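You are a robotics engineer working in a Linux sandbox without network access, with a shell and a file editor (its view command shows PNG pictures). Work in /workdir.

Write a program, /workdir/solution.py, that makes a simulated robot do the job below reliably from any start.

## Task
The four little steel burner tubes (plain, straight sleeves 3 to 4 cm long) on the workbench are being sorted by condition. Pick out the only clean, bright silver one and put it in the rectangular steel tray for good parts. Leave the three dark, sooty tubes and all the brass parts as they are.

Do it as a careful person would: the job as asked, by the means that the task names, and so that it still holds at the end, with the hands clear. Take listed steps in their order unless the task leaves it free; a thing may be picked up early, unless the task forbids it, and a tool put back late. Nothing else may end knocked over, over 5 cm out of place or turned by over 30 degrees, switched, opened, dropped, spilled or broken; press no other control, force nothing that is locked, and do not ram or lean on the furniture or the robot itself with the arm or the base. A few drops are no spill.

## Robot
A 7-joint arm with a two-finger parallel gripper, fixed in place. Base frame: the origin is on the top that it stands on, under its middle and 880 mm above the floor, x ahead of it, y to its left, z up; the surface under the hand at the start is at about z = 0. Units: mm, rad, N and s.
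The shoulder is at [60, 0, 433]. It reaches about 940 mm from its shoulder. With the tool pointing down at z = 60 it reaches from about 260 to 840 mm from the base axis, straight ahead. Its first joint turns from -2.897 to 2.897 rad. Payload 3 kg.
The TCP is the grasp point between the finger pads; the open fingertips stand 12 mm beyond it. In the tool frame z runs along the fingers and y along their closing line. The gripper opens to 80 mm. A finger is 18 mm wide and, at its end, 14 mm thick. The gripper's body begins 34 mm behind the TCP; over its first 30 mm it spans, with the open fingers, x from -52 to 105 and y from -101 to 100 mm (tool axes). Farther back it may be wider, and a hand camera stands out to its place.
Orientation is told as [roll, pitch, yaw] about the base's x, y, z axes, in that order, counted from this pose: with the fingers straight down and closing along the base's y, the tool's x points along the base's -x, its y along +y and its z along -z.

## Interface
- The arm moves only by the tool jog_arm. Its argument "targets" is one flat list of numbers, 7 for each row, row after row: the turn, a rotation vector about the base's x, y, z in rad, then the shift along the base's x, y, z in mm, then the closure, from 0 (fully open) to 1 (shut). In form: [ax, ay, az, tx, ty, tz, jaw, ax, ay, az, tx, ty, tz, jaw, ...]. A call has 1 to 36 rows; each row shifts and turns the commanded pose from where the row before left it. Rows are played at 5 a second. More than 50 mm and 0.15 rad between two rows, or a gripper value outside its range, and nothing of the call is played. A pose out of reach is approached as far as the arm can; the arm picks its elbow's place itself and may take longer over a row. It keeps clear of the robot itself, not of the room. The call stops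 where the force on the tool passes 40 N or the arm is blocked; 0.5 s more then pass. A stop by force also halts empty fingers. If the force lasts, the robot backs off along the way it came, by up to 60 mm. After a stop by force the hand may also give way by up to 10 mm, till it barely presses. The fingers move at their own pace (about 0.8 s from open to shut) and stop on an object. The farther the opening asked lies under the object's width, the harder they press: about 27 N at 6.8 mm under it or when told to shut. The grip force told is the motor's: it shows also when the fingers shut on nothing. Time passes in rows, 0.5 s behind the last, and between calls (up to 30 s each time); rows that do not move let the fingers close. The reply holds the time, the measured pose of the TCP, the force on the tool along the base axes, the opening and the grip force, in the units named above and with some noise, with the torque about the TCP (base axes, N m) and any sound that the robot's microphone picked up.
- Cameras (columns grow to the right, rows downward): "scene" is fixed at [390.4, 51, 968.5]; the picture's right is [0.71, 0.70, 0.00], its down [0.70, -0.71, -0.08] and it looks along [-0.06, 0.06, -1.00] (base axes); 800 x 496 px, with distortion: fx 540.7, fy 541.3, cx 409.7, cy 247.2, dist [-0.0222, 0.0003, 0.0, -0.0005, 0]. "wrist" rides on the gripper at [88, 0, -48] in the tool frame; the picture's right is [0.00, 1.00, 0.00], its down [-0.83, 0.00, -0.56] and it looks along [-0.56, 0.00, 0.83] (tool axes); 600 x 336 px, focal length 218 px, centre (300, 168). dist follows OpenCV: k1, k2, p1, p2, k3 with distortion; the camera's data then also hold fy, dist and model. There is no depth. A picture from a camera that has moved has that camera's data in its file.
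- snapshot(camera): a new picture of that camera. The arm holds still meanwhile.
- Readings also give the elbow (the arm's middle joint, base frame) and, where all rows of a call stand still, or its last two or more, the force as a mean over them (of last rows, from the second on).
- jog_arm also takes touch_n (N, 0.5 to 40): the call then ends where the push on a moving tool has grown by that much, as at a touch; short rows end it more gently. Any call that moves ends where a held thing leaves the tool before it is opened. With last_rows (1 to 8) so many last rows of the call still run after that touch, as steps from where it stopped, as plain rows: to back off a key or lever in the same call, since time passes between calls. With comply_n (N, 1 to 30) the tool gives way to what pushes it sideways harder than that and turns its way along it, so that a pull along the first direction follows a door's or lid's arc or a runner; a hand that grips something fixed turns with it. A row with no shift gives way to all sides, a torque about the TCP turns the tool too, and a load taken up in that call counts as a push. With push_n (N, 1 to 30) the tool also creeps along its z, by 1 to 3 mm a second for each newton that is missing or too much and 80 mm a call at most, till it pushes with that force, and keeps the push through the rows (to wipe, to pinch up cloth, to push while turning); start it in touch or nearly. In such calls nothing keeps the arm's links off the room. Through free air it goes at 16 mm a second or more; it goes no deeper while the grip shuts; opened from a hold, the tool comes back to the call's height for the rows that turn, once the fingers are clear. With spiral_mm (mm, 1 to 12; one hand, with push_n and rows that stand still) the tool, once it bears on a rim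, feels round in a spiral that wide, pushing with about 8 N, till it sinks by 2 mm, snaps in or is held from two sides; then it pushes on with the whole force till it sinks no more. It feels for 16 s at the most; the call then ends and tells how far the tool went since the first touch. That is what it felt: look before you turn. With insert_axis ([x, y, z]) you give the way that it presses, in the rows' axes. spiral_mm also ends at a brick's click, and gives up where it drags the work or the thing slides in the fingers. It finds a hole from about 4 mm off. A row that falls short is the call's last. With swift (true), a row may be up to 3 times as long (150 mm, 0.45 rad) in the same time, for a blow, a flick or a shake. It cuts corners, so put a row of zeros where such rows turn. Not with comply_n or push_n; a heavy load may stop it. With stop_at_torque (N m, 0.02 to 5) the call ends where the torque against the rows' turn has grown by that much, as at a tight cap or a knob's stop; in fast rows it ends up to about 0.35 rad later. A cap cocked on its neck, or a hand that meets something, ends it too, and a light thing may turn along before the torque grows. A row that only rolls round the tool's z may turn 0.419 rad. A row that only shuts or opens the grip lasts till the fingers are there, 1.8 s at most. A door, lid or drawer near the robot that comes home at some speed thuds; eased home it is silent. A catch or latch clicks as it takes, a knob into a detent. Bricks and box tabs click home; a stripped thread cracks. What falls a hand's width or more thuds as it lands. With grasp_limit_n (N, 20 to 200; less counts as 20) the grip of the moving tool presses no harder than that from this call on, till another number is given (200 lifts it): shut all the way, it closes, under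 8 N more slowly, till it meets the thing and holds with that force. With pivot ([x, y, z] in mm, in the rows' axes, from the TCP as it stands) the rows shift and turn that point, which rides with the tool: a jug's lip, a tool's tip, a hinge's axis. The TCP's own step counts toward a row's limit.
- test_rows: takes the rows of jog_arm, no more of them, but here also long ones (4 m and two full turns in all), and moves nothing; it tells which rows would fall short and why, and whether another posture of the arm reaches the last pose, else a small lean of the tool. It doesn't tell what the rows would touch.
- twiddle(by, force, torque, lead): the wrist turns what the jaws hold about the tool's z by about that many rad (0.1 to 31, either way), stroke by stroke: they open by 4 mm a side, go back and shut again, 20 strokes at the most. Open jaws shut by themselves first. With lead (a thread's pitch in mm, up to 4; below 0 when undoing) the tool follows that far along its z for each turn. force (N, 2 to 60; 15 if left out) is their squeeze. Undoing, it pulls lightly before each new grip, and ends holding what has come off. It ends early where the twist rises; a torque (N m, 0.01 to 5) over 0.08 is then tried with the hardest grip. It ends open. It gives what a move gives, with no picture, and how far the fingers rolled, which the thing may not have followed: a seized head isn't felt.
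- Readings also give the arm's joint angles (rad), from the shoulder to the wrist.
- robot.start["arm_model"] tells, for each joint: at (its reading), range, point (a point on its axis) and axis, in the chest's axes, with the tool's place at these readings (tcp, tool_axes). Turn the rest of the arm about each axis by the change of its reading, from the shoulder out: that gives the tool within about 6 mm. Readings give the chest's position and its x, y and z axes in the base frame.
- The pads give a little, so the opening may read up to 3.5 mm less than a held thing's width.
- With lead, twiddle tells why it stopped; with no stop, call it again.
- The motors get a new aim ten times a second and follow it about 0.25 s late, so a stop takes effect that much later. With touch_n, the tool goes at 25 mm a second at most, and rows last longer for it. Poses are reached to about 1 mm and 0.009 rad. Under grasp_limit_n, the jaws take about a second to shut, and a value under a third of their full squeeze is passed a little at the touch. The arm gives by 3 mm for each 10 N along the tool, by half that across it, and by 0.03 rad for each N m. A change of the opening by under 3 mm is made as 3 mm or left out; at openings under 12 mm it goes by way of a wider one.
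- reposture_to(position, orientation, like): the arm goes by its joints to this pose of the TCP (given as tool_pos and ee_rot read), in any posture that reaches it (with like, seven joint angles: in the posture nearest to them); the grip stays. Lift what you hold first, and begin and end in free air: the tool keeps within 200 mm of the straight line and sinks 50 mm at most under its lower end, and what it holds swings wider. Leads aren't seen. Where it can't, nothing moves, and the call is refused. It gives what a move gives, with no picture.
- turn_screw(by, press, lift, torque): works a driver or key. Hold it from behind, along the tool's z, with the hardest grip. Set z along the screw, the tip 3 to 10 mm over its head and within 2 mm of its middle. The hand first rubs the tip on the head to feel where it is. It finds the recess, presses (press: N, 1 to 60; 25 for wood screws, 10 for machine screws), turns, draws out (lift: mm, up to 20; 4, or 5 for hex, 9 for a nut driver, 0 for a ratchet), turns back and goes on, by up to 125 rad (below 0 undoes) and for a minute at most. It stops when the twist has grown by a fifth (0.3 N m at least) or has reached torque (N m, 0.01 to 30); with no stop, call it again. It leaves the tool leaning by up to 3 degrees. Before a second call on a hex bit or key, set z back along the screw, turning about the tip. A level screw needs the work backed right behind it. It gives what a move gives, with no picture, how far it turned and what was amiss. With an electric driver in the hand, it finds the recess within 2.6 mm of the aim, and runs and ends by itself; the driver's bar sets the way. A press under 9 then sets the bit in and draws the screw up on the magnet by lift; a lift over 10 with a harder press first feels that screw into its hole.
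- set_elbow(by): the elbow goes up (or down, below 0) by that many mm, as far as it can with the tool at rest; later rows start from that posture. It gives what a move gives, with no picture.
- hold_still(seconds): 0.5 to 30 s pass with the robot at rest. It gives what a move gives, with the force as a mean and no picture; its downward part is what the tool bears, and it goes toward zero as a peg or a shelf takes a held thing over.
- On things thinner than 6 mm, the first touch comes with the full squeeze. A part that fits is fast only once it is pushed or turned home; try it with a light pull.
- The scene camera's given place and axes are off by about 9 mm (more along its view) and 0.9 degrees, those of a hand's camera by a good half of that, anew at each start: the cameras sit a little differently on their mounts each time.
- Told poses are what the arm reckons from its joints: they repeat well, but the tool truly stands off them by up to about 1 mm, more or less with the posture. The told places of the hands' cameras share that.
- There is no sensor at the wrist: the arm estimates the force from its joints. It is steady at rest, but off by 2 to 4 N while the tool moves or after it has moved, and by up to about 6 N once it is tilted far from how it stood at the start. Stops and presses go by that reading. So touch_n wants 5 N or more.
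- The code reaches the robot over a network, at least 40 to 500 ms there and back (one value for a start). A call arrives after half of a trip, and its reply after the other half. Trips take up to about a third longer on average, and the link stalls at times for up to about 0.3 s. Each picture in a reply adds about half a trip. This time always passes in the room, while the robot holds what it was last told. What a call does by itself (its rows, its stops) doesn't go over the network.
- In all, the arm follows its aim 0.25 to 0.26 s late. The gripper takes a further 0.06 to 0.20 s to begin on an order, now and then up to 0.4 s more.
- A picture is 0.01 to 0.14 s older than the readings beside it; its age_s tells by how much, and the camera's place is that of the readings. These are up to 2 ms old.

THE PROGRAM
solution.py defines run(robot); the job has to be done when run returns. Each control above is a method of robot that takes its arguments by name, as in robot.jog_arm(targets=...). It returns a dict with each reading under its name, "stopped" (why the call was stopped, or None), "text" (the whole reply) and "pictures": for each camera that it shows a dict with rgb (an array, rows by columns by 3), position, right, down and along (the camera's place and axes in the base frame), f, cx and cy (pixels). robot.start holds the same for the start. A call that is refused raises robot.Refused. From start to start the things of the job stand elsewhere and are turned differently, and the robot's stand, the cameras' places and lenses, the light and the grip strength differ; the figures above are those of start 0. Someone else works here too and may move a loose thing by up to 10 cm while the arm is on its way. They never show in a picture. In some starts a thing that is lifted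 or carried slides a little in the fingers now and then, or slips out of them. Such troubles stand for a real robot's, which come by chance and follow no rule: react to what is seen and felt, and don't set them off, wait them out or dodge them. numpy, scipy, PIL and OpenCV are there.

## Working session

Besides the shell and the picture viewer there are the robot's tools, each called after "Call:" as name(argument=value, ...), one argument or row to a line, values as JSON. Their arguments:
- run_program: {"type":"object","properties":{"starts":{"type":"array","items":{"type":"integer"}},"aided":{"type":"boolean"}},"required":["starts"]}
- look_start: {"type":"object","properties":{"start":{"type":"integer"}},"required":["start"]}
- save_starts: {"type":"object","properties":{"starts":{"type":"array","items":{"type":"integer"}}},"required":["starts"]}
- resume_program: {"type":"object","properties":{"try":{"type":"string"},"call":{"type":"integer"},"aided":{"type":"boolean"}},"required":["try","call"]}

Start 0 reads:
time_s: 0.0
tool_pos: [367.2, 317.8, 313.4]
ee_rot: [0.0, 0.0, 0.0]
contact_force: [0.0, 0.0, 0.0]
torque: [0.0, 0.0, 0.0]
gripper_width: 80.0
grasp_force: 0.1
joint angles: [0.771, -0.131, 0.031, 2.56, 0.005, 0.71, 0.798]
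elbow: [87.0, 30.0, 757.1]
chest position: [-0.1, 0.1, 433.1]
chest axes: [[1.0, 0.0, 0.0], [0.0, 1.0, 0.0], [0.0, 0.0, 1.0]]
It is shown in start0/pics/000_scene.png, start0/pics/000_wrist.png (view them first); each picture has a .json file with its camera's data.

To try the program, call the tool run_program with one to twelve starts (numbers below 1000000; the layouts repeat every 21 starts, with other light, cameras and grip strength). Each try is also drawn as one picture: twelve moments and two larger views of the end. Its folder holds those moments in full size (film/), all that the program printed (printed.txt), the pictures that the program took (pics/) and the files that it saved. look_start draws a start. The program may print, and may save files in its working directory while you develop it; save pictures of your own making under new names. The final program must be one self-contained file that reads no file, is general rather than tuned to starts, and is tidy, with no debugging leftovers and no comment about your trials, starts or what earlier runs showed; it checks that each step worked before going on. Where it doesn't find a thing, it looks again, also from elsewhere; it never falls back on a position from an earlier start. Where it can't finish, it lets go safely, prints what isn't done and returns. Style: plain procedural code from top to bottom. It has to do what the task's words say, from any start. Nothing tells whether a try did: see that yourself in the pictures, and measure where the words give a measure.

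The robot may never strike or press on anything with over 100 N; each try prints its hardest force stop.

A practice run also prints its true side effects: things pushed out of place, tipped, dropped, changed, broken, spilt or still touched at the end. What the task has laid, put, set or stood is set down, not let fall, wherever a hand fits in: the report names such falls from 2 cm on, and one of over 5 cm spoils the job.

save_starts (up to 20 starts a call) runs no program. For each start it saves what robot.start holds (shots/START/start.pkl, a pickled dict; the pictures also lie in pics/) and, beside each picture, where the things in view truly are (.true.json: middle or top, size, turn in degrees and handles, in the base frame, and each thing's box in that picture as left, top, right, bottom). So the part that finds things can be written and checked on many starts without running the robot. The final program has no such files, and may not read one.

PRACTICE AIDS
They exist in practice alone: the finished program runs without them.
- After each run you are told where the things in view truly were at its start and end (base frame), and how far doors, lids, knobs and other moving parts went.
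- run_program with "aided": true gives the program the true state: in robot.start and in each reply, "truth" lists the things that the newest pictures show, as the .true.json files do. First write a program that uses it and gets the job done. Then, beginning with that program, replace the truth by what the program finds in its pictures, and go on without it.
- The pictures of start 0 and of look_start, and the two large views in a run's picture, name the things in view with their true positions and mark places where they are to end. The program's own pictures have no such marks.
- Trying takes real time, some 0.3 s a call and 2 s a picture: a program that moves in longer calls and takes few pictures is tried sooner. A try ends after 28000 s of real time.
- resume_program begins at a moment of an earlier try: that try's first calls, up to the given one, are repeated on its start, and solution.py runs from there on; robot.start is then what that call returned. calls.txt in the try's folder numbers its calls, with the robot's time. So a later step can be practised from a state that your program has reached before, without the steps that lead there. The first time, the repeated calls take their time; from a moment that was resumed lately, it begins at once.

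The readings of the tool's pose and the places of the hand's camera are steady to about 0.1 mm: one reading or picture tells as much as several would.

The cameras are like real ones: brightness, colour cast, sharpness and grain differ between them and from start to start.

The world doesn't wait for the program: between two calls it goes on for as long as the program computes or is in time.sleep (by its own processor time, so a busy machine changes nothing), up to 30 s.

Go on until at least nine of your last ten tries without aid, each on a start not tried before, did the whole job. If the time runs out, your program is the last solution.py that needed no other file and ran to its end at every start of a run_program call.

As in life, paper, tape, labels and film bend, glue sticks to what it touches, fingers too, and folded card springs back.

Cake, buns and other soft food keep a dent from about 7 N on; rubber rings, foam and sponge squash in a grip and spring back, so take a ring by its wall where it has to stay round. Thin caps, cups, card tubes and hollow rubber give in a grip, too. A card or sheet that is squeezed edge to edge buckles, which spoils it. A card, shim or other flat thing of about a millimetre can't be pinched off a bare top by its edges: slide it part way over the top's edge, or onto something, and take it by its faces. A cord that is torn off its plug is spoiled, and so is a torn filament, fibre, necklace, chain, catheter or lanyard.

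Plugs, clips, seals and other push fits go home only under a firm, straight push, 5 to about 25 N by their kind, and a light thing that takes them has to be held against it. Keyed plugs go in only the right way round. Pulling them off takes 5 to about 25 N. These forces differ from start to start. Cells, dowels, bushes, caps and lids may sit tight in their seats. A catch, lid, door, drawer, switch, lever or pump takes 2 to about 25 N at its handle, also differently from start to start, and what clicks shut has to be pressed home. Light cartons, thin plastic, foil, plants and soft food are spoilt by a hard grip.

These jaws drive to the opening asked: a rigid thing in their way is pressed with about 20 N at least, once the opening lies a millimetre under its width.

View /workdir/start0/pics/000_scene.png

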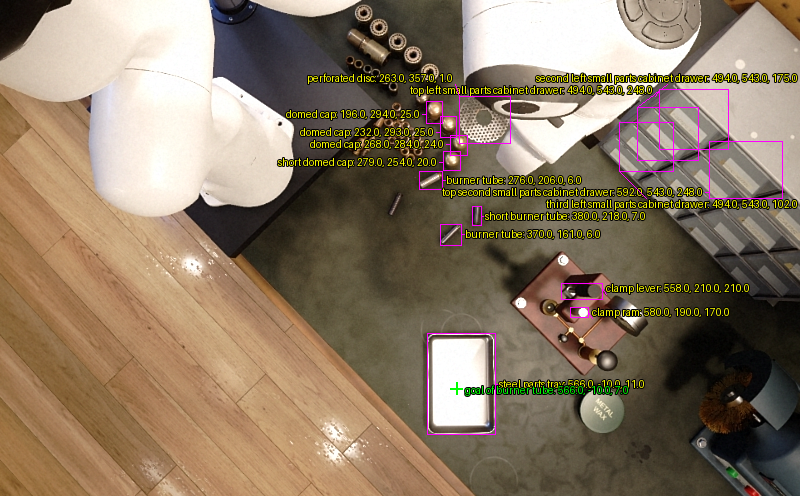

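View /workdir/start0/pics/000_wrist.png

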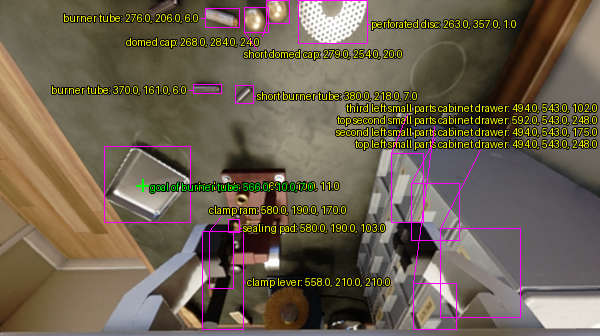

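```bash
cd /workdir; ls -laR . | head -50; cat start0/pics/*.json; nproc; python3 -c "import cv2,scipy,numpy,sys;print(cv2.__version__,scipy.__version__,numpy.__version__,sys.version)"; pip list 2>/dev/null
```

```text
.:
total 16
drwxr-xr-x  4 agent agent 4096 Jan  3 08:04 .
drwxr-xr-x 22 root  root  4096 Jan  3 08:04 ..
drwxr-xr-x  2 agent agent 4096 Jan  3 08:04 pics
drwxr-xr-x  3 agent agent 4096 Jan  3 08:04 start0

./pics:
total 8
drwxr-xr-x 2 agent agent 4096 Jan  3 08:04 .
drwxr-xr-x 4 agent agent 4096 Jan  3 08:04 ..

./start0:
total 12
drwxr-xr-x 3 agent agent 4096 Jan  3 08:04 .
drwxr-xr-x 4 agent agent 4096 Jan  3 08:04 ..
drwxr-xr-x 2 agent agent 4096 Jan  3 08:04 pics

./start0/pics:
total 952
drwxr-xr-x 2 agent agent   4096 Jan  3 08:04 .
drwxr-xr-x 3 agent agent   4096 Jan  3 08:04 ..
-rw-r--r-- 1 agent agent    267 Jan  1  1970 000_scene.json
-rw-r--r-- 1 agent agent 667609 Jan  1  1970 000_scene.png
-rw-r--r-- 1 agent agent    192 Jan  1  1970 000_wrist.json
-rw-r--r-- 1 agent agent 288279 Jan  1  1970 000_wrist.png
{"position": [390.4, 51.0, 968.5], "right": [0.7145, 0.6996, 0.0], "down": [0.6971, -0.7119, -0.0848], "along": [-0.0593, 0.0606, -0.9964], "f": 540.7, "cx": 409.7, "cy": 247.2, "fy": 541.3, "dist": [-0.0222, 0.0003, 0.0, -0.0005, 0], "model": "radial", "age_s": 0.1}{"position": [278.7, 318.3, 361.8], "right": [-0.0015, 1.0, 0.0017], "down": [0.8271, 0.0002, 0.5621], "along": [0.5621, 0.0022, -0.8271], "f": 218.4, "cx": 300.0, "cy": 168.0, "age_s": 0.034}2
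4.12.0 1.16.1 2.3.5 3.13.15 (main, Aug  5 2026, 12:25:43) [GCC 15.3.0]
```

Call:
save_starts(
  starts=[0,1,2,3,4,5,6,7,8,9,10,11,12,13,14,15,16,17,18,19],
)

```text
shots/0: start.pkl, pics/000_scene.true.json, pics/000_wrist.true.json
shots/1: start.pkl, pics/000_scene.true.json, pics/000_wrist.true.json
shots/2: start.pkl, pics/000_scene.true.json, pics/000_wrist.true.json
shots/3: start.pkl, pics/000_scene.true.json, pics/000_wrist.true.json
shots/4: start.pkl, pics/000_scene.true.json, pics/000_wrist.true.json
shots/5: start.pkl, pics/000_scene.true.json, pics/000_wrist.true.json
shots/6: start.pkl, pics/000_scene.true.json, pics/000_wrist.true.json
shots/7: start.pkl, pics/000_scene.true.json, pics/000_wrist.true.json
shots/8: start.pkl, pics/000_scene.true.json, pics/000_wrist.true.json
shots/9: start.pkl, pics/000_scene.true.json, pics/000_wrist.true.json
shots/10: start.pkl, pics/000_scene.true.json, pics/000_wrist.true.json
shots/11: start.pkl, pics/000_scene.true.json, pics/000_wrist.true.json
shots/12: start.pkl, pics/000_scene.true.json, pics/000_wrist.true.json
shots/13: start.pkl, pics/000_scene.true.json, pics/000_wrist.true.json
shots/14: start.pkl, pics/000_scene.true.json, pics/000_wrist.true.json
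shots/15: start.pkl, pics/000_scene.true.json, pics/000_wrist.true.json
shots/16: start.pkl, pics/000_scene.true.json, pics/000_wrist.true.json
shots/17: start.pkl, pics/000_scene.true.json, pics/000_wrist.true.json
shots/18: start.pkl, pics/000_scene.true.json, pics/000_wrist.true.json
shots/19: start.pkl, pics/000_scene.true.json, pics/000_wrist.true.json
```

```bash
cd /workdir; ls shots/0 shots/0/pics; cat shots/0/pics/000_scene.true.json; echo; python3 -c "
import pickle
d=pickle.load(open('shots/0/start.pkl','rb'))
for k,v in d.items():
    if k=='pictures':
        for c,p in v.items(): print(c,{a:(b if a!='rgb' else b.shape) for a,b in p.items()})
    else: print(k,v)
"
```

```text
shots/0:
pics
start.pkl

shots/0/pics:
000_scene.json
000_scene.png
000_scene.true.json
000_wrist.json
000_wrist.png
000_wrist.true.json
{"time_s": 0.0, "things": [{"name": "burner tube", "centre": [276.0, 206.0, 6.0], "size": [12.0, 13.0, 42.0], "yaw": 164.0, "tilt": 90, "foot_top_z": [0.0, 12.0], "box": [419, 171, 442, 189]}, {"name": "steel parts tray", "centre": [566.0, -10.0, 11.0], "size": [170.0, 115.0, 22.0], "yaw": 136.0, "tilt": 0, "foot_top_z": [0.0, 22.0], "box": [427, 333, 495, 434]}, {"name": "clamp lever", "centre": [558.0, 210.0, 210.0], "handles": [[557.0, 210.0, 245.0]], "moves": "turns", "axis": [1.0, 0.0, 0.0], "pivot": [560.0, 210.0, 155.0], "now": 0.0, "shut_open": [0.0, 90.0], "box": [561, 283, 602, 299]}, {"name": "top left small parts cabinet drawer", "centre": [494.0, 543.0, 248.0], "handles": [[494.0, 460.0, 263.0]], "moves": "slides", "axis": [0.0, -1.0, 0.0], "now": 0.0, "shut_open": [0.0, 125.0], "box": [659, 89, 728, 149]}, {"name": "clamp ram", "centre": [580.0, 190.0, 170.0], "moves": "slides", "axis": [0.0, 0.0, -1.0], "now": 0.0, "shut_open": [0.0,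 32.0], "box": [570, 307, 588, 317]}, {"name": "second left small parts cabinet drawer", "centre": [494.0, 543.0, 175.0], "handles": [[494.0, 460.0, 190.0]], "moves": "slides", "axis": [0.0, -1.0, 0.0], "now": 0.0, "shut_open": [0.0, 125.0], "box": [637, 107, 698, 160]}, {"name": "domed cap", "centre": [268.0, 284.0, 24.0], "size": [28.0, 28.0, 48.0], "yaw": 0.0, "tilt": 0, "foot_top_z": [0.0, 48.0], "box": [450, 135, 467, 155]}, {"name": "short domed cap", "centre": [279.0, 254.0, 20.0], "size": [27.0, 27.0, 40.0], "yaw": 0.0, "tilt": 0, "foot_top_z": [0.0, 40.0], "box": [443, 151, 460, 170]}, {"name": "domed cap", "centre": [232.0, 293.0, 25.0], "size": [28.0, 28.0, 50.0], "yaw": 0.0, "tilt": 0, "foot_top_z": [0.0, 50.0], "box": [440, 116, 456, 137]}, {"name": "short burner tube", "centre": [380.0, 218.0, 7.0], "size": [13.0, 13.0, 30.0], "yaw": 40.0, "tilt": 90, "foot_top_z": [0.0, 13.0], "box": [472, 206, 481, 225]}, {"name": "top second small parts cabinet drawer", "centre": [592.0, 543.0, 248.0], "handles": [[592.0, 460.0, 263.0]], "moves": "slides", "axis": [0.0, -1.0, 0.0], "now": 0.0, "shut_open": [0.0, 125.0], "box": [709, 141, 782, 198]}, {"name": "sealing pad", "centre": [580.0, 190.0, 103.0], "moves": "slides", "axis": [0.0, 0.0, 1.0], "now": -0.0, "shut_open": [0.0, 13.0]}, {"name": "perforated disc", "centre": [263.0, 357.0, 1.0], "size": [92.0, 92.0, 2.0], "yaw": 0.0, "tilt": 0, "foot_top_z": [0.0, 2.0], "box": [459, 96, 510, 143]}, {"name": "domed cap", "centre": [196.0, 294.0, 25.0], "size": [28.0, 28.0, 50.0], "yaw": 0.0, "tilt": 0, "foot_top_z": [0.0, 50.0], "box": [426, 101, 442, 123]}, {"name": "third left small parts cabinet drawer", "centre": [494.0, 543.0, 102.0], "handles": [[494.0, 460.0, 117.0]], "moves": "slides", "axis": [0.0, -1.0, 0.0], "now":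 0.0, "shut_open": [0.0, 125.0], "box": [619, 122, 673, 171]}, {"name": "burner tube", "centre": [370.0, 161.0, 6.0], "size": [12.0, 12.0, 42.0], "yaw": 0.0, "tilt": 90, "foot_top_z": [0.0, 12.0], "box": [440, 224, 461, 245]}]}
stopped None
text time_s: 0.0
tool_pos: [367.2, 317.8, 313.4]
ee_rot: [0.0, 0.0, 0.0]
contact_force: [0.0, 0.0, 0.0]
torque: [0.0, 0.0, 0.0]
gripper_width: 80.0
grasp_force: 0.1
joint angles: [0.771, -0.131, 0.031, 2.56, 0.005, 0.71, 0.798]
elbow: [87.0, 30.0, 757.1]
chest position: [-0.1, 0.1, 433.1]
chest axes: [[1.0, 0.0, 0.0], [0.0, 1.0, 0.0], [0.0, 0.0, 1.0]]
time_s 0.0
tool_pos [367.2, 317.8, 313.4]
ee_rot [0.0, 0.0, 0.0]
contact_force [0.0, 0.0, 0.0]
torque [0.0, 0.0, 0.0]
gripper_width 80.0
grasp_force 0.1
joint angles [0.771, -0.131, 0.031, 2.56, 0.005, 0.71, 0.798]
elbow [87.0, 30.0, 757.1]
chest position [-0.1, 0.1, 433.1]
chest axes [[1.0, 0.0, 0.0], [0.0, 1.0, 0.0], [0.0, 0.0, 1.0]]
scene {'position': array([390.4,  51. , 968.5]), 'right': array([0.7145, 0.6996, 0.    ]), 'down': array([ 0.6971, -0.7119, -0.0848]), 'along': array([-0.0593,  0.0606, -0.9964]), 'f': 540.7, 'cx': 409.7, 'cy': 247.2, 'fy': 541.3, 'dist': array([-0.0222,  0.0003,  0.    , -0.0005,  0.    ]), 'model': 'radial', 'age_s': 0.1, 'rgb': (496, 800, 3)}
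wrist {'position': array([278.7, 318.3, 361.8]), 'right': array([-0.0015,  1.    ,  0.0017]), 'down': array([8.271e-01, 2.000e-04, 5.621e-01]), 'along': array([ 0.5621,  0.0022, -0.8271]), 'f': 218.4, 'cx': 300.0, 'cy': 168.0, 'age_s': 0.034, 'rgb': (336, 600, 3)}
arm_model {'at': [0.77161, -0.13125, 0.03124, 2.56092, 0.00593, 0.71087, 0.79779], 'range': [[-2.86234, 2.86234], [-1.72788, 1.72788], [-2.86234, 2.86234], [0.10472, 3.03687], [-2.86234, 2.86234], [-0.57596, 3.12414], [-3.64774, 2.07694]], 'point': [[60.0, 0.0, 0.0], [60.0, 0.0, 0.0], [30.4, -28.8, 313.3], [87.2, 30.0, 324.1], [305.6, 254.7, 87.3], [305.6, 254.7, 87.3], [367.1, 317.8, -19.7]], 'axis': [[0.0, 0.0, 1.0], [-0.6973, 0.7168, 0.0], [-0.0938, -0.0912, 0.9914], [-0.7192, 0.6948, -0.0041], [0.4561, 0.4677, -0.7571], [-0.7161, 0.698, -0.0002], [0.0008, 0.0005, -1.0]], 'slides': [False, False, False, False, False, False, False], 'tcp': [367.2, 317.8, -119.7], 'tool_axes': [[-1.0, -0.0004, -0.0008], [-0.0004, 1.0, 0.0005], [0.0008, 0.0005, -1.0]]}
```

Call:
save_starts(
  starts=[20,21,22,23,24,25,26,27,28,29,30,31,32,33,34,35,36,37,38,39],
)

```text
shots/20: start.pkl, pics/000_scene.true.json, pics/000_wrist.true.json
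shots/21: start.pkl, pics/000_scene.true.json, pics/000_wrist.true.json
shots/22: start.pkl, pics/000_scene.true.json, pics/000_wrist.true.json
shots/23: start.pkl, pics/000_scene.true.json, pics/000_wrist.true.json
shots/24: start.pkl, pics/000_scene.true.json, pics/000_wrist.true.json
shots/25: start.pkl, pics/000_scene.true.json, pics/000_wrist.true.json
shots/26: start.pkl, pics/000_scene.true.json, pics/000_wrist.true.json
shots/27: start.pkl, pics/000_scene.true.json, pics/000_wrist.true.json
shots/28: start.pkl, pics/000_scene.true.json, pics/000_wrist.true.json
shots/29: start.pkl, pics/000_scene.true.json, pics/000_wrist.true.json
shots/30: start.pkl, pics/000_scene.true.json, pics/000_wrist.true.json
shots/31: start.pkl, pics/000_scene.true.json, pics/000_wrist.true.json
shots/32: start.pkl, pics/000_scene.true.json, pics/000_wrist.true.json
shots/33: start.pkl, pics/000_scene.true.json, pics/000_wrist.true.json
shots/34: start.pkl, pics/000_scene.true.json, pics/000_wrist.true.json
shots/35: start.pkl, pics/000_scene.true.json, pics/000_wrist.true.json
shots/36: start.pkl, pics/000_scene.true.json, pics/000_wrist.true.json
shots/37: start.pkl, pics/000_scene.true.json, pics/000_wrist.true.json
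shots/38: start.pkl, pics/000_scene.true.json, pics/000_wrist.true.json
shots/39: start.pkl, pics/000_scene.true.json, pics/000_wrist.true.json
```

```bash
cd /workdir; mkdir -p dev; python3 -c "
import pickle,json,numpy as np
from PIL import Image
for s in range(40):
    d=pickle.load(open(f'shots/{s}/start.pkl','rb'))
    p=d['pictures']['scene']
    print(s,d['tool_pos'],d['ee_rot'],p['position'],p['along'],p['right'],p['f'],d['pictures']['wrist']['f'])
    seen=[]
    for c in ['scene','wrist']:
        for t in json.load(open(f'shots/{s}/pics/000_{c}.true.json'))['things']:
            if ('tube' in t['name'] or 'tray' in t['name']) and t['centre'] not in seen:
                seen.append(t['centre']); print('    ',t['name'],t['centre'],t['size'],t['yaw'],t['tilt'])
for k in range(4):
    ims=[pickle.load(open(f'shots/{s}/start.pkl','rb'))['pictures']['scene']['rgb'] for s in range(k*6,k*6+6)]
    Image.fromarray(np.vstack([np.hstack(ims[i:i+2]) for i in (0,2,4)])).save(f'dev/m{k}.png')
"
```

```text
0 [367.2, 317.8, 313.4] [0.0, 0.0, 0.0] [390.4  51.  968.5] [-0.0593  0.0606 -0.9964] [0.7145 0.6996 0.    ] 540.7 218.4
     burner tube [276.0, 206.0, 6.0] [12.0, 13.0, 42.0] 164.0 90
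     steel parts tray [566.0, -10.0, 11.0] [170.0, 115.0, 22.0] 136.0 0
     short burner tube [380.0, 218.0, 7.0] [13.0, 13.0, 30.0] 40.0 90
     burner tube [370.0, 161.0, 6.0] [12.0, 12.0, 42.0] 0.0 90
1 [484.0, -31.4, 325.1] [0.0, 0.0, 0.002] [445.3 154.9 985.9] [-0.037  -0.0924 -0.995 ] [-0.9283  0.3719  0.    ] 636.3 218.4
     burner tube [326.0, 206.0, 6.0] [12.0, 13.0, 42.0] 164.0 90
     steel parts tray [704.0, -50.0, 11.0] [170.0, 115.0, 22.0] 89.0 0
     burner tube [420.0, 161.0, 6.0] [12.0, 12.0, 42.0] 0.0 90
     burner tube [313.0, 130.0, 6.0] [12.0, 12.0, 42.0] 20.0 90
     short burner tube [430.0, 218.0, 7.0] [13.0, 13.0, 30.0] 40.0 90
2 [483.6, -35.4, 318.4] [0.0, 0.0, 0.0] [194.4 236.2 906.8] [ 0.1135 -0.2161 -0.9697] [-0.8854 -0.4649  0.    ] 661.8 218.4
     burner tube [276.0, 206.0, 6.0] [12.0, 13.0, 42.0] 164.0 90
     steel parts tray [524.0, -46.0, 11.0] [170.0, 115.0, 22.0] 77.0 0
     burner tube [370.0, 161.0, 6.0] [12.0, 12.0, 42.0] 0.0 90
     short burner tube [380.0, 218.0, 7.0] [13.0, 13.0, 30.0] 40.0 90
     burner tube [263.0, 130.0, 6.0] [12.0, 12.0, 42.0] 20.0 90
3 [471.8, -112.6, 273.3] [0.0, 0.0, 0.0] [ 53.3 280.7 880.9] [ 0.294  -0.2619 -0.9192] [-0.6652 -0.7466  0.    ] 532.7 218.4
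     burner tube [226.0, 256.0, 6.0] [12.0, 13.0, 42.0] 164.0 90
     steel parts tray [468.0, 13.0, 11.0] [170.0, 115.0, 22.0] 65.0 0
     burner tube [320.0, 211.0, 6.0] [12.0, 12.0, 42.0] 0.0 90
4 [500.8, 174.2, 272.8] [0.0, 0.0, 0.0] [384.4 -20.6 950.8] [ 0.0801  0.0928 -0.9925] [ 0.7569 -0.6535  0.    ] 661.8 218.4
     burner tube [326.0, 206.0, 6.0] [12.0, 13.0, 42.0] 164.0 90
     steel parts tray [582.0, 13.0, 11.0] [170.0, 115.0, 22.0] 150.0 0
     burner tube [420.0, 161.0, 6.0] [12.0, 12.0, 42.0] 0.0 90
     short burner tube [430.0, 218.0, 7.0] [13.0, 13.0, 30.0] 40.0 90
     burner tube [313.0, 130.0, 6.0] [12.0, 12.0, 42.0] 20.0 90
5 [497.3, -147.9, 241.2] [0.0, 0.0, 0.0] [229.3 135.6 950.8] [ 0.1279 -0.0695 -0.9893] [-0.4773 -0.8788  0.    ] 473.3 218.4
     burner tube [276.0, 206.0, 6.0] [12.0, 13.0, 42.0] 164.0 90
     steel parts tray [553.0, -4.0, 11.0] [170.0, 115.0, 22.0] -165.0 0
     burner tube [370.0, 161.0, 6.0] [12.0, 12.0, 42.0] 0.0 90
     burner tube [263.0, 130.0, 6.0] [12.0, 12.0, 42.0] 20.0 90
6 [298.5, 390.9, 335.2] [0.0, 0.0, 0.0] [685.5  81.8 945.6] [-0.3226  0.0541 -0.945 ] [0.1655 0.9862 0.    ] 470.7 218.4
     burner tube [326.0, 206.0, 6.0] [12.0, 13.0, 42.0] 164.0 90
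     steel parts tray [633.0, -77.0, 11.0] [170.0, 115.0, 22.0] -158.0 0
7 [517.8, -211.6, 234.6] [0.0, 0.0, -0.002] [172.7 200.5 956.9] [ 0.072  -0.1706 -0.9827] [-0.9213 -0.3889  0.    ] 661.8 218.4
     burner tube [226.0, 256.0, 6.0] [12.0, 13.0, 42.0] 164.0 90
     steel parts tray [407.0, 6.0, 11.0] [170.0, 115.0, 22.0] -8.0 0
8 [431.4, 150.0, 275.6] [-0.002, 0.001, 0.003] [ 543.5  187.4 1329.7] [-0.1081 -0.1086 -0.9882] [-0.7087  0.7056  0.    ] 661.8 218.4
     burner tube [326.0, 206.0, 6.0] [12.0, 13.0, 42.0] 164.0 90
     steel parts tray [667.0, -101.0, 11.0] [170.0, 115.0, 22.0] -6.0 0
     burner tube [420.0, 161.0, 6.0] [12.0, 12.0, 42.0] 0.0 90
     short burner tube [430.0, 218.0, 7.0] [13.0, 13.0, 30.0] 40.0 90
     burner tube [313.0, 130.0, 6.0] [12.0, 12.0, 42.0] 20.0 90
9 [474.7, 166.4, 263.2] [0.002, -0.002, 0.002] [ 382.1 -111.5  942.3] [-0.074   0.2201 -0.9727] [0.9479 0.3186 0.    ] 661.8 218.4
     burner tube [276.0, 206.0, 6.0] [12.0, 13.0, 42.0] 164.0 90
     steel parts tray [553.0, -29.0, 11.0] [170.0, 115.0, 22.0] -10.0 0
     burner tube [370.0, 161.0, 6.0] [12.0, 12.0, 42.0] 0.0 90
     short burner tube [380.0, 218.0, 7.0] [13.0, 13.0, 30.0] 40.0 90
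     burner tube [263.0, 130.0, 6.0] [12.0, 12.0, 42.0] 20.0 90
10 [558.9, -22.2, 238.0] [0.0, 0.002, 0.002] [ 62.2 175.7 885. ] [ 0.2783 -0.1661 -0.946 ] [-0.5125 -0.8587  0.    ] 528.0 218.4
     burner tube [276.0, 206.0, 6.0] [12.0, 13.0, 42.0] 164.0 90
     steel parts tray [488.0, -52.0, 11.0] [170.0, 115.0, 22.0] 6.0 0
     burner tube [370.0, 161.0, 6.0] [12.0, 12.0, 42.0] 0.0 90
     short burner tube [380.0, 218.0, 7.0] [13.0, 13.0, 30.0] 40.0 90
     burner tube [263.0, 130.0, 6.0] [12.0, 12.0, 42.0] 20.0 90
11 [432.4, -179.6, 307.8] [0.0, 0.0, 0.002] [477.7  59.  978. ] [-0.1777  0.1137 -0.9775] [0.5392 0.8422 0.    ] 597.6 218.4
     burner tube [276.0, 256.0, 6.0] [12.0, 13.0, 42.0] 164.0 90
     steel parts tray [564.0, 80.0, 11.0] [170.0, 115.0, 22.0] -31.0 0
12 [467.8, -128.7, 339.4] [0.0, -0.002, -0.003] [ 465.5  180.5 1316.7] [-0.1275 -0.0591 -0.9901] [-0.4205  0.9073  0.    ] 661.8 218.4
     burner tube [226.0, 256.0, 6.0] [12.0, 13.0, 42.0] 164.0 90
     steel parts tray [551.0, 46.0, 11.0] [170.0, 115.0, 22.0] -69.0 0
13 [551.9, -94.3, 235.7] [0.0, 0.0, 0.0] [343.3 154.3 929. ] [-0.1047 -0.0987 -0.9896] [-0.6858  0.7278  0.    ] 661.8 218.4
     burner tube [276.0, 206.0, 6.0] [12.0, 13.0, 42.0] 164.0 90
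     steel parts tray [491.0, -48.0, 11.0] [170.0, 115.0, 22.0] 178.0 0
     burner tube [370.0, 161.0, 6.0] [12.0, 12.0, 42.0] 0.0 90
     short burner tube [380.0, 218.0, 7.0] [13.0, 13.0, 30.0] 40.0 90
     burner tube [263.0, 130.0, 6.0] [12.0, 12.0, 42.0] 20.0 90
14 [497.4, 257.8, 268.5] [0.0, -0.002, 0.0] [ 489.1 -216.9 1219.4] [-0.1295  0.2523 -0.959 ] [0.8896 0.4568 0.    ] 661.8 218.4
     burner tube [326.0, 206.0, 6.0] [12.0, 13.0, 42.0] 164.0 90
     steel parts tray [513.0, -39.0, 11.0] [170.0, 115.0, 22.0] 74.0 0
     short burner tube [430.0, 218.0, 7.0] [13.0, 13.0, 30.0] 40.0 90
     burner tube [420.0, 161.0, 6.0] [12.0, 12.0, 42.0] 0.0 90
15 [312.8, 276.1, 308.4] [0.0, 0.0, -0.002] [ 325.4 -192.7  862.7] [-0.0576  0.3438 -0.9373] [0.9862 0.1653 0.    ] 661.8 218.4
     burner tube [276.0, 206.0, 6.0] [12.0, 13.0, 42.0] 164.0 90
     steel parts tray [475.0, -11.0, 11.0] [170.0, 115.0, 22.0] 101.0 0
     short burner tube [380.0, 218.0, 7.0] [13.0, 13.0, 30.0] 40.0 90
16 [252.6, 389.9, 293.0] [0.0, 0.0, 0.002] [364.9  71.4 926.7] [-0.0943 -0.0276 -0.9952] [-0.2808  0.9598  0.    ] 661.8 218.4
     burner tube [326.0, 206.0, 6.0] [12.0, 13.0, 42.0] 164.0 90
     steel parts tray [443.0, -42.0, 11.0] [170.0, 115.0, 22.0] 75.0 0
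17 [493.3, 112.4, 315.6] [0.0, 0.0, 0.0] [ 176.8 -165.6  866.6] [ 0.2051  0.3675 -0.9071] [ 0.8732 -0.4873  0.    ] 661.8 218.4
     burner tube [226.0, 256.0, 6.0] [12.0, 13.0, 42.0] 164.0 90
     steel parts tray [468.0, 69.0, 11.0] [170.0, 115.0, 22.0] 85.0 0
     burner tube [320.0, 211.0, 6.0] [12.0, 12.0, 42.0] 0.0 90
     short burner tube [330.0, 268.0, 7.0] [13.0, 13.0, 30.0] 40.0 90
     burner tube [213.0, 180.0, 6.0] [12.0, 12.0, 42.0] 20.0 90
18 [471.4, -113.2, 317.8] [0.0, 0.0, -0.001] [ 74.9 295.7 884.3] [ 0.2665 -0.3554 -0.8959] [-0.8001 -0.5999  0.    ] 583.0 218.4
     burner tube [276.0, 256.0, 6.0] [12.0, 13.0, 42.0] 164.0 90
     steel parts tray [396.0, 4.0, 11.0] [170.0, 115.0, 22.0] -102.0 0
19 [371.6, 311.8, 258.0] [0.0, 0.0, -0.004] [302.4  -7.4 942.4] [ 0.0676  0.0854 -0.994 ] [ 0.7843 -0.6204  0.    ] 661.8 218.4
     burner tube [326.0, 206.0, 6.0] [12.0, 13.0, 42.0] 164.0 90
     steel parts tray [586.0, -50.0, 11.0] [170.0, 115.0, 22.0] 105.0 0
     short burner tube [430.0, 218.0, 7.0] [13.0, 13.0, 30.0] 40.0 90
20 [513.2, -223.1, 241.8] [0.0, 0.0, 0.0] [329.2 197.6 966.6] [-0.012  -0.202  -0.9793] [-0.9982  0.0594  0.    ] 661.8 218.4
     burner tube [276.0, 206.0, 6.0] [12.0, 13.0, 42.0] 164.0 90
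     steel parts tray [592.0, -77.0, 11.0] [170.0, 115.0, 22.0] 3.0 0
21 [485.1, -11.2, 293.9] [0.0, 0.0, 0.0] [434.7 117.7 965.7] [-0.1074 -0.0544 -0.9927] [-0.4515  0.8922  0.    ] 568.0 218.4
     burner tube [276.0, 206.0, 6.0] [12.0, 13.0, 42.0] 164.0 90
     steel parts tray [566.0, -10.0, 11.0] [170.0, 115.0, 22.0] 136.0 0
     burner tube [370.0, 161.0, 6.0] [12.0, 12.0, 42.0] 0.0 90
     short burner tube [380.0, 218.0, 7.0] [13.0, 13.0, 30.0] 40.0 90
     burner tube [263.0, 130.0, 6.0] [12.0, 12.0, 42.0] 20.0 90
22 [494.8, 114.7, 275.7] [0.0, -0.002, 0.0] [ 197.3  170.1 1315.2] [ 0.1874 -0.0942 -0.9778] [-0.4489 -0.8936  0.    ] 608.6 218.4
     burner tube [326.0, 206.0, 6.0] [12.0, 13.0, 42.0] 164.0 90
     steel parts tray [704.0, -50.0, 11.0] [170.0, 115.0, 22.0] 89.0 0
     burner tube [420.0, 161.0, 6.0] [12.0, 12.0, 42.0] 0.0 90
     short burner tube [430.0, 218.0, 7.0] [13.0, 13.0, 30.0] 40.0 90
     burner tube [313.0, 130.0, 6.0] [12.0, 12.0, 42.0] 20.0 90
23 [486.5, 277.2, 284.9] [0.0, 0.0, -0.002] [ 415.8 -120.4  911.5] [-0.1268  0.2342 -0.9639] [0.8794 0.4761 0.    ] 614.1 218.4
     burner tube [276.0, 206.0, 6.0] [12.0, 13.0, 42.0] 164.0 90
     steel parts tray [524.0, -46.0, 11.0] [170.0, 115.0, 22.0] 77.0 0
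     short burner tube [380.0, 218.0, 7.0] [13.0, 13.0, 30.0] 40.0 90
     burner tube [370.0, 161.0, 6.0] [12.0, 12.0, 42.0] 0.0 90
24 [560.0, 1.6, 237.3] [0.0, 0.0, 0.0] [322.8 226.3 925.8] [-0.1138 -0.1389 -0.9837] [-0.7737  0.6336  0.    ] 661.8 218.4
     burner tube [226.0, 256.0, 6.0] [12.0, 13.0, 42.0] 164.0 90
     steel parts tray [468.0, 13.0, 11.0] [170.0, 115.0, 22.0] 65.0 0
     burner tube [320.0, 211.0, 6.0] [12.0, 12.0, 42.0] 0.0 90
     short burner tube [330.0, 268.0, 7.0] [13.0, 13.0, 30.0] 40.0 90
25 [502.3, -103.3, 326.3] [0.0, 0.0, 0.0] [576.9 256.9 909.2] [-0.2299 -0.1991 -0.9526] [-0.6546  0.756   0.    ] 655.8 218.4
     burner tube [326.0, 206.0, 6.0] [12.0, 13.0, 42.0] 164.0 90
     steel parts tray [582.0, 13.0, 11.0] [170.0, 115.0, 22.0] 150.0 0
     burner tube [420.0, 161.0, 6.0] [12.0, 12.0, 42.0] 0.0 90
     burner tube [313.0, 130.0, 6.0] [12.0, 12.0, 42.0] 20.0 90
26 [473.9, -72.1, 341.9] [0.0, 0.002, 0.0] [391.1 288.9 931.2] [-0.1024 -0.2864 -0.9526] [-0.9416  0.3367  0.    ] 661.8 218.4
     burner tube [276.0, 206.0, 6.0] [12.0, 13.0, 42.0] 164.0 90
     steel parts tray [553.0, -4.0, 11.0] [170.0, 115.0, 22.0] -165.0 0
     burner tube [370.0, 161.0, 6.0] [12.0, 12.0, 42.0] 0.0 90
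     burner tube [263.0, 130.0, 6.0] [12.0, 12.0, 42.0] 20.0 90
27 [400.8, -273.7, 312.7] [0.0, 0.0, 0.0] [446.5 100.2 995.8] [-0.0704 -0.0522 -0.9962] [-0.5954  0.8034  0.    ] 661.8 218.4
     burner tube [326.0, 206.0, 6.0] [12.0, 13.0, 42.0] 164.0 90
     steel parts tray [633.0, -77.0, 11.0] [170.0, 115.0, 22.0] -159.0 0
28 [334.2, 351.7, 269.1] [0.0, 0.0, 0.0] [447.6 -63.2 864.8] [-0.3062  0.1745 -0.9358] [0.4951 0.8688 0.    ] 567.5 218.4
     burner tube [226.0, 256.0, 6.0] [12.0, 13.0, 42.0] 164.0 90
     steel parts tray [407.0, 6.0, 11.0] [170.0, 115.0, 22.0] -8.0 0
     short burner tube [330.0, 268.0, 7.0] [13.0, 13.0, 30.0] 40.0 90
     burner tube [320.0, 211.0, 6.0] [12.0, 12.0, 42.0] 0.0 90
29 [551.5, 63.1, 299.9] [0.0, 0.0, 0.0] [ 493.1  164.9 1337. ] [-0.0812 -0.1017 -0.9915] [-0.7813  0.6242  0.    ] 661.8 218.4
     burner tube [326.0, 206.0, 6.0] [12.0, 13.0, 42.0] 164.0 90
     steel parts tray [667.0, -101.0, 11.0] [170.0, 115.0, 22.0] -6.0 0
     short burner tube [430.0, 218.0, 7.0] [13.0, 13.0, 30.0] 40.0 90
     burner tube [313.0, 130.0, 6.0] [12.0, 12.0, 42.0] 20.0 90
30 [431.7, 356.4, 328.2] [0.0, 0.0, 0.0] [521.8 259.9 940.1] [-0.2084 -0.2244 -0.9519] [-0.7328  0.6804  0.    ] 661.8 218.4
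     burner tube [276.0, 206.0, 6.0] [12.0, 13.0, 42.0] 164.0 90
     steel parts tray [553.0, -29.0, 11.0] [170.0, 115.0, 22.0] -10.0 0
     short burner tube [380.0, 218.0, 7.0] [13.0, 13.0, 30.0] 40.0 90
31 [485.1, -11.3, 279.3] [0.0, 0.0, 0.0] [380.  340.3 875.2] [-0.1607 -0.3735 -0.9136] [-0.9186  0.3953  0.    ] 661.8 218.4
     burner tube [276.0, 206.0, 6.0] [12.0, 13.0, 42.0] 164.0 90
     steel parts tray [488.0, -52.0, 11.0] [170.0, 115.0, 22.0] 6.0 0
     burner tube [370.0, 161.0, 6.0] [12.0, 12.0, 42.0] 0.0 90
     short burner tube [380.0, 218.0, 7.0] [13.0, 13.0, 30.0] 40.0 90
     burner tube [263.0, 130.0, 6.0] [12.0, 12.0, 42.0] 20.0 90
32 [501.6, 26.7, 302.0] [0.0, 0.0, 0.0] [134.6 312.8 914.9] [ 0.2644 -0.2585 -0.9291] [-0.6991 -0.715   0.    ] 596.7 218.4
     burner tube [276.0, 256.0, 6.0] [12.0, 13.0, 42.0] 164.0 90
     steel parts tray [564.0, 80.0, 11.0] [170.0, 115.0, 22.0] -31.0 0
     burner tube [370.0, 211.0, 6.0] [12.0, 12.0, 42.0] 0.0 90
     short burner tube [380.0, 268.0, 7.0] [13.0, 13.0, 30.0] 40.0 90
     burner tube [263.0, 180.0, 6.0] [12.0, 12.0, 42.0] 20.0 90
33 [295.2, 385.0, 250.7] [0.0, 0.0, 0.0] [519.  216.2 946.7] [-0.2302 -0.1316 -0.9642] [-0.4964  0.8681  0.    ] 550.3 218.4
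     burner tube [226.0, 256.0, 6.0] [12.0, 13.0, 42.0] 164.0 90
     steel parts tray [551.0, 46.0, 11.0] [170.0, 115.0, 22.0] -69.0 0
     short burner tube [330.0, 268.0, 7.0] [13.0, 13.0, 30.0] 40.0 90
34 [460.5, -153.6, 336.3] [0.0, 0.0, 0.0] [308.  101.5 930.7] [-0.0448 -0.0847 -0.9954] [-0.8839  0.4677  0.    ] 661.8 218.4
     burner tube [276.0, 206.0, 6.0] [12.0, 13.0, 42.0] 164.0 90
     steel parts tray [491.0, -48.0, 11.0] [170.0, 115.0, 22.0] 178.0 0
35 [555.7, 65.0, 236.9] [-0.001, 0.0, 0.0] [ 379.8 -173.5  882.4] [-0.0681  0.2802 -0.9575] [0.9717 0.2363 0.    ] 661.8 218.4
     burner tube [326.0, 206.0, 6.0] [12.0, 13.0, 42.0] 164.0 90
     steel parts tray [513.0, -39.0, 11.0] [170.0, 115.0, 22.0] 74.0 0
     burner tube [420.0, 161.0, 6.0] [12.0, 12.0, 42.0] 0.0 90
     short burner tube [430.0, 218.0, 7.0] [13.0, 13.0, 30.0] 40.0 90
     burner tube [313.0, 130.0, 6.0] [12.0, 12.0, 42.0] 20.0 90
36 [480.4, 69.5, 282.2] [0.0, 0.0, 0.0] [135.5 224.9 883.6] [ 0.1597 -0.1677 -0.9728] [-0.7243 -0.6895  0.    ] 661.8 218.4
     burner tube [276.0, 206.0, 6.0] [12.0, 13.0, 42.0] 164.0 90
     steel parts tray [475.0, -11.0, 11.0] [170.0, 115.0, 22.0] 101.0 0
     burner tube [370.0, 161.0, 6.0] [12.0, 12.0, 42.0] 0.0 90
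     short burner tube [380.0, 218.0, 7.0] [13.0, 13.0, 30.0] 40.0 90
     burner tube [263.0, 130.0, 6.0] [12.0, 12.0, 42.0] 20.0 90
37 [291.5, 387.5, 248.7] [0.0, 0.0, -0.004] [459.8 181.5 911.3] [-0.2234 -0.1742 -0.959 ] [-0.6149  0.7886  0.    ] 661.8 218.4
     burner tube [326.0, 206.0, 6.0] [12.0, 13.0, 42.0] 164.0 90
     steel parts tray [443.0, -42.0, 11.0] [170.0, 115.0, 22.0] 75.0 0
38 [472.2, 278.7, 307.4] [-0.002, 0.0, 0.003] [402.  -51.7 896.1] [-0.1773  0.2313 -0.9566] [0.7936 0.6085 0.    ] 661.8 218.4
     burner tube [226.0, 256.0, 6.0] [12.0, 13.0, 42.0] 164.0 90
     steel parts tray [468.0, 69.0, 11.0] [170.0, 115.0, 22.0] 85.0 0
     short burner tube [330.0, 268.0, 7.0] [13.0, 13.0, 30.0] 40.0 90
     burner tube [320.0, 211.0, 6.0] [12.0, 12.0, 42.0] 0.0 90
39 [482.1, -54.8, 278.7] [-0.002, 0.0, 0.003] [179.9 141.9 893.4] [ 0.0792 -0.1023 -0.9916] [-0.7906 -0.6123  0.    ] 659.7 218.4
     burner tube [276.0, 256.0, 6.0] [12.0, 13.0, 42.0] 164.0 90
     steel parts tray [396.0, 4.0, 11.0] [170.0, 115.0, 22.0] -102.0 0
     burner tube [370.0, 211.0, 6.0] [12.0, 12.0, 42.0] 0.0 90
     burner tube [263.0, 180.0, 6.0] [12.0, 12.0, 42.0] 20.0 90
     short burner tube [380.0, 268.0, 7.0] [13.0, 13.0, 30.0] 40.0 90
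```

View /workdir/dev/m0.png

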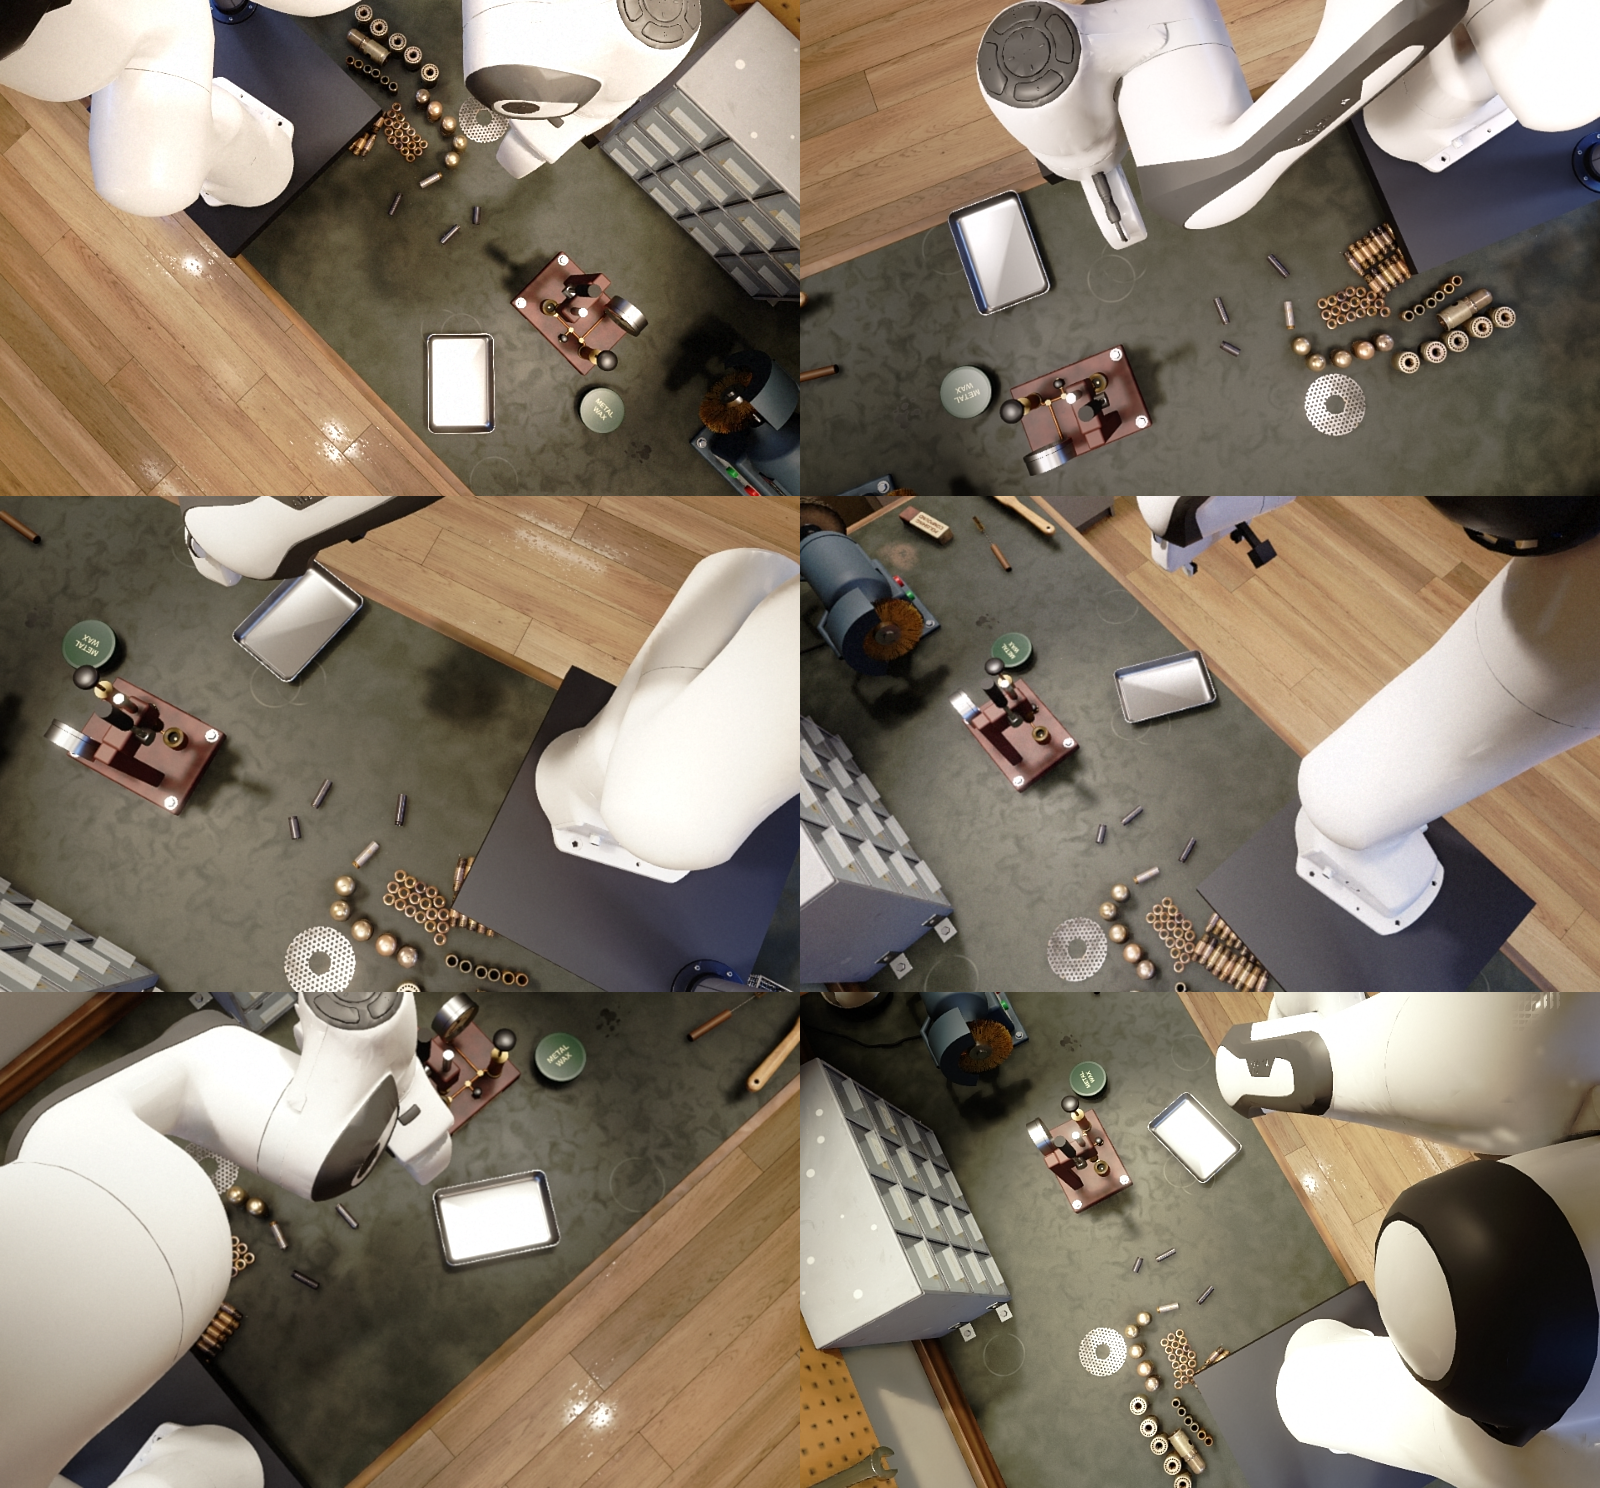

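```bash
cd /workdir; cat > dev/common.py <<'E'
import pickle,json,numpy as np,cv2
from PIL import Image
def load(s): return pickle.load(open(f'/workdir/shots/{s}/start.pkl','rb'))
def truth(s):
    out=[]
    for c in ['scene','wrist']:
        for t in json.load(open(f'/workdir/shots/{s}/pics/000_{c}.true.json'))['things']:
            if not any(t['centre']==o['centre'] for o in out): out.append(t)
    return out
def project(p,X):
    d=np.asarray(X,float)-np.asarray(p['position'])
    z=d@np.asarray(p['along']); x=d@np.asarray(p['right'])/z; y=d@np.asarray(p['down'])/z
    k1,k2,p1,p2,k3=p.get('dist',np.zeros(5))
    r=x*x+y*y; g=1+k1*r+k2*r*r+k3*r**3
    xd=x*g+2*p1*x*y+p2*(r+2*x*x); yd=y*g+p1*(r+2*y*y)+2*p2*x*y
    return np.stack([p['f']*xd+p['cx'],p.get('fy',p['f'])*yd+p['cy']],-1)
def ortho(p,c,half,z,res):
    a=np.arange(-half,half,res)
    X,Y=np.meshgrid(c[0]+a,c[1]-a)
    uv=project(p,np.stack([X,Y,np.full_like(X,z)],-1)).astype(np.float32)
    return cv2.remap(p['rgb'],uv[...,0],uv[...,1],cv2.INTER_CUBIC)
E
cd dev; python3 -c "
from common import *
ims=[]
for s in range(40):
    d=load(s); t=[t for t in truth(s) if t.get('yaw')==164][0]
    im=ortho(d['pictures']['scene'],np.array(t['centre'])+[30,-10,0],120,6,1.0)
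    cv2.putText(im,str(s),(200,20),0,0.6,(255,255,0),1)
    ims.append(im)
Image.fromarray(np.vstack([np.hstack(ims[i:i+8]) for i in range(0,40,8)])).save('o.png')
ims=[load(s)['pictures']['wrist']['rgb'] for s in (0,6,15,16,28,33,1,2)]
Image.fromarray(np.vstack([np.hstack(ims[i:i+2]) for i in range(0,8,2)])).save('w.png')
names={}
for s in range(40):
    for t in truth(s): names.setdefault(t['name'],[]).append((s,t['centre'],t.get('size')))
for k,v in names.items(): print(k,len(v),v[0])
"
```

```text
burner tube 84 (0, [276.0, 206.0, 6.0], [12.0, 13.0, 42.0])
steel parts tray 40 (0, [566.0, -10.0, 11.0], [170.0, 115.0, 22.0])
clamp lever 34 (0, [558.0, 210.0, 210.0], None)
top left small parts cabinet drawer 8 (0, [494.0, 543.0, 248.0], None)
clamp ram 32 (0, [580.0, 190.0, 170.0], None)
second left small parts cabinet drawer 8 (0, [494.0, 543.0, 175.0], None)
domed cap 45 (0, [268.0, 284.0, 24.0], [28.0, 28.0, 48.0])
short domed cap 22 (0, [279.0, 254.0, 20.0], [27.0, 27.0, 40.0])
short burner tube 26 (0, [380.0, 218.0, 7.0], [13.0, 13.0, 30.0])
top second small parts cabinet drawer 5 (0, [592.0, 543.0, 248.0], None)
sealing pad 31 (0, [580.0, 190.0, 103.0], None)
perforated disc 8 (0, [263.0, 357.0, 1.0], [92.0, 92.0, 2.0])
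third left small parts cabinet drawer 5 (0, [494.0, 543.0, 102.0], None)
hand pump 26 (1, [730.0, 180.0, 123.0], None)
vent button 23 (1, [685.0, 170.0, 32.0], None)
lid of the wax tin 12 (2, [770.0, 130.0, 20.0], [80.0, 78.0, 11.0])
gauge needle 9 (4, [708.0, 248.0, 103.0], None)
knurled ring nut 40 (4, [271.0, 208.0, 4.0], [15.0, 15.0, 8.0])
19 mm spanner 1 (6, [313.0, 606.0, 399.0], [235.0, 44.0, 12.0])
air chamber 10 (6, [193.0, 334.0, 21.0], [30.0, 30.0, 42.0])
burner nozzle 4 (6, [163.0, 273.0, 17.0], [16.0, 16.0, 34.0])
tin of wax 10 (10, [770.0, 130.0, 11.0], [72.0, 72.0, 22.0])
brass wire wheel 3 (10, [860.0, 280.0, 135.0], None)
washer 4 (14, [531.0, 523.0, 86.0], [24.0, 24.0, 3.0])
second second small parts cabinet drawer 3 (23, [592.0, 543.0, 175.0], None)
top third small parts cabinet drawer 2 (30, [688.0, 543.0, 248.0], None)
third second small parts cabinet drawer 1 (30, [592.0, 543.0, 102.0], None)
second third small parts cabinet drawer 1 (30, [688.0, 543.0, 175.0], None)
bottom left small parts cabinet drawer 1 (30, [494.0, 543.0, 29.0], None)
```

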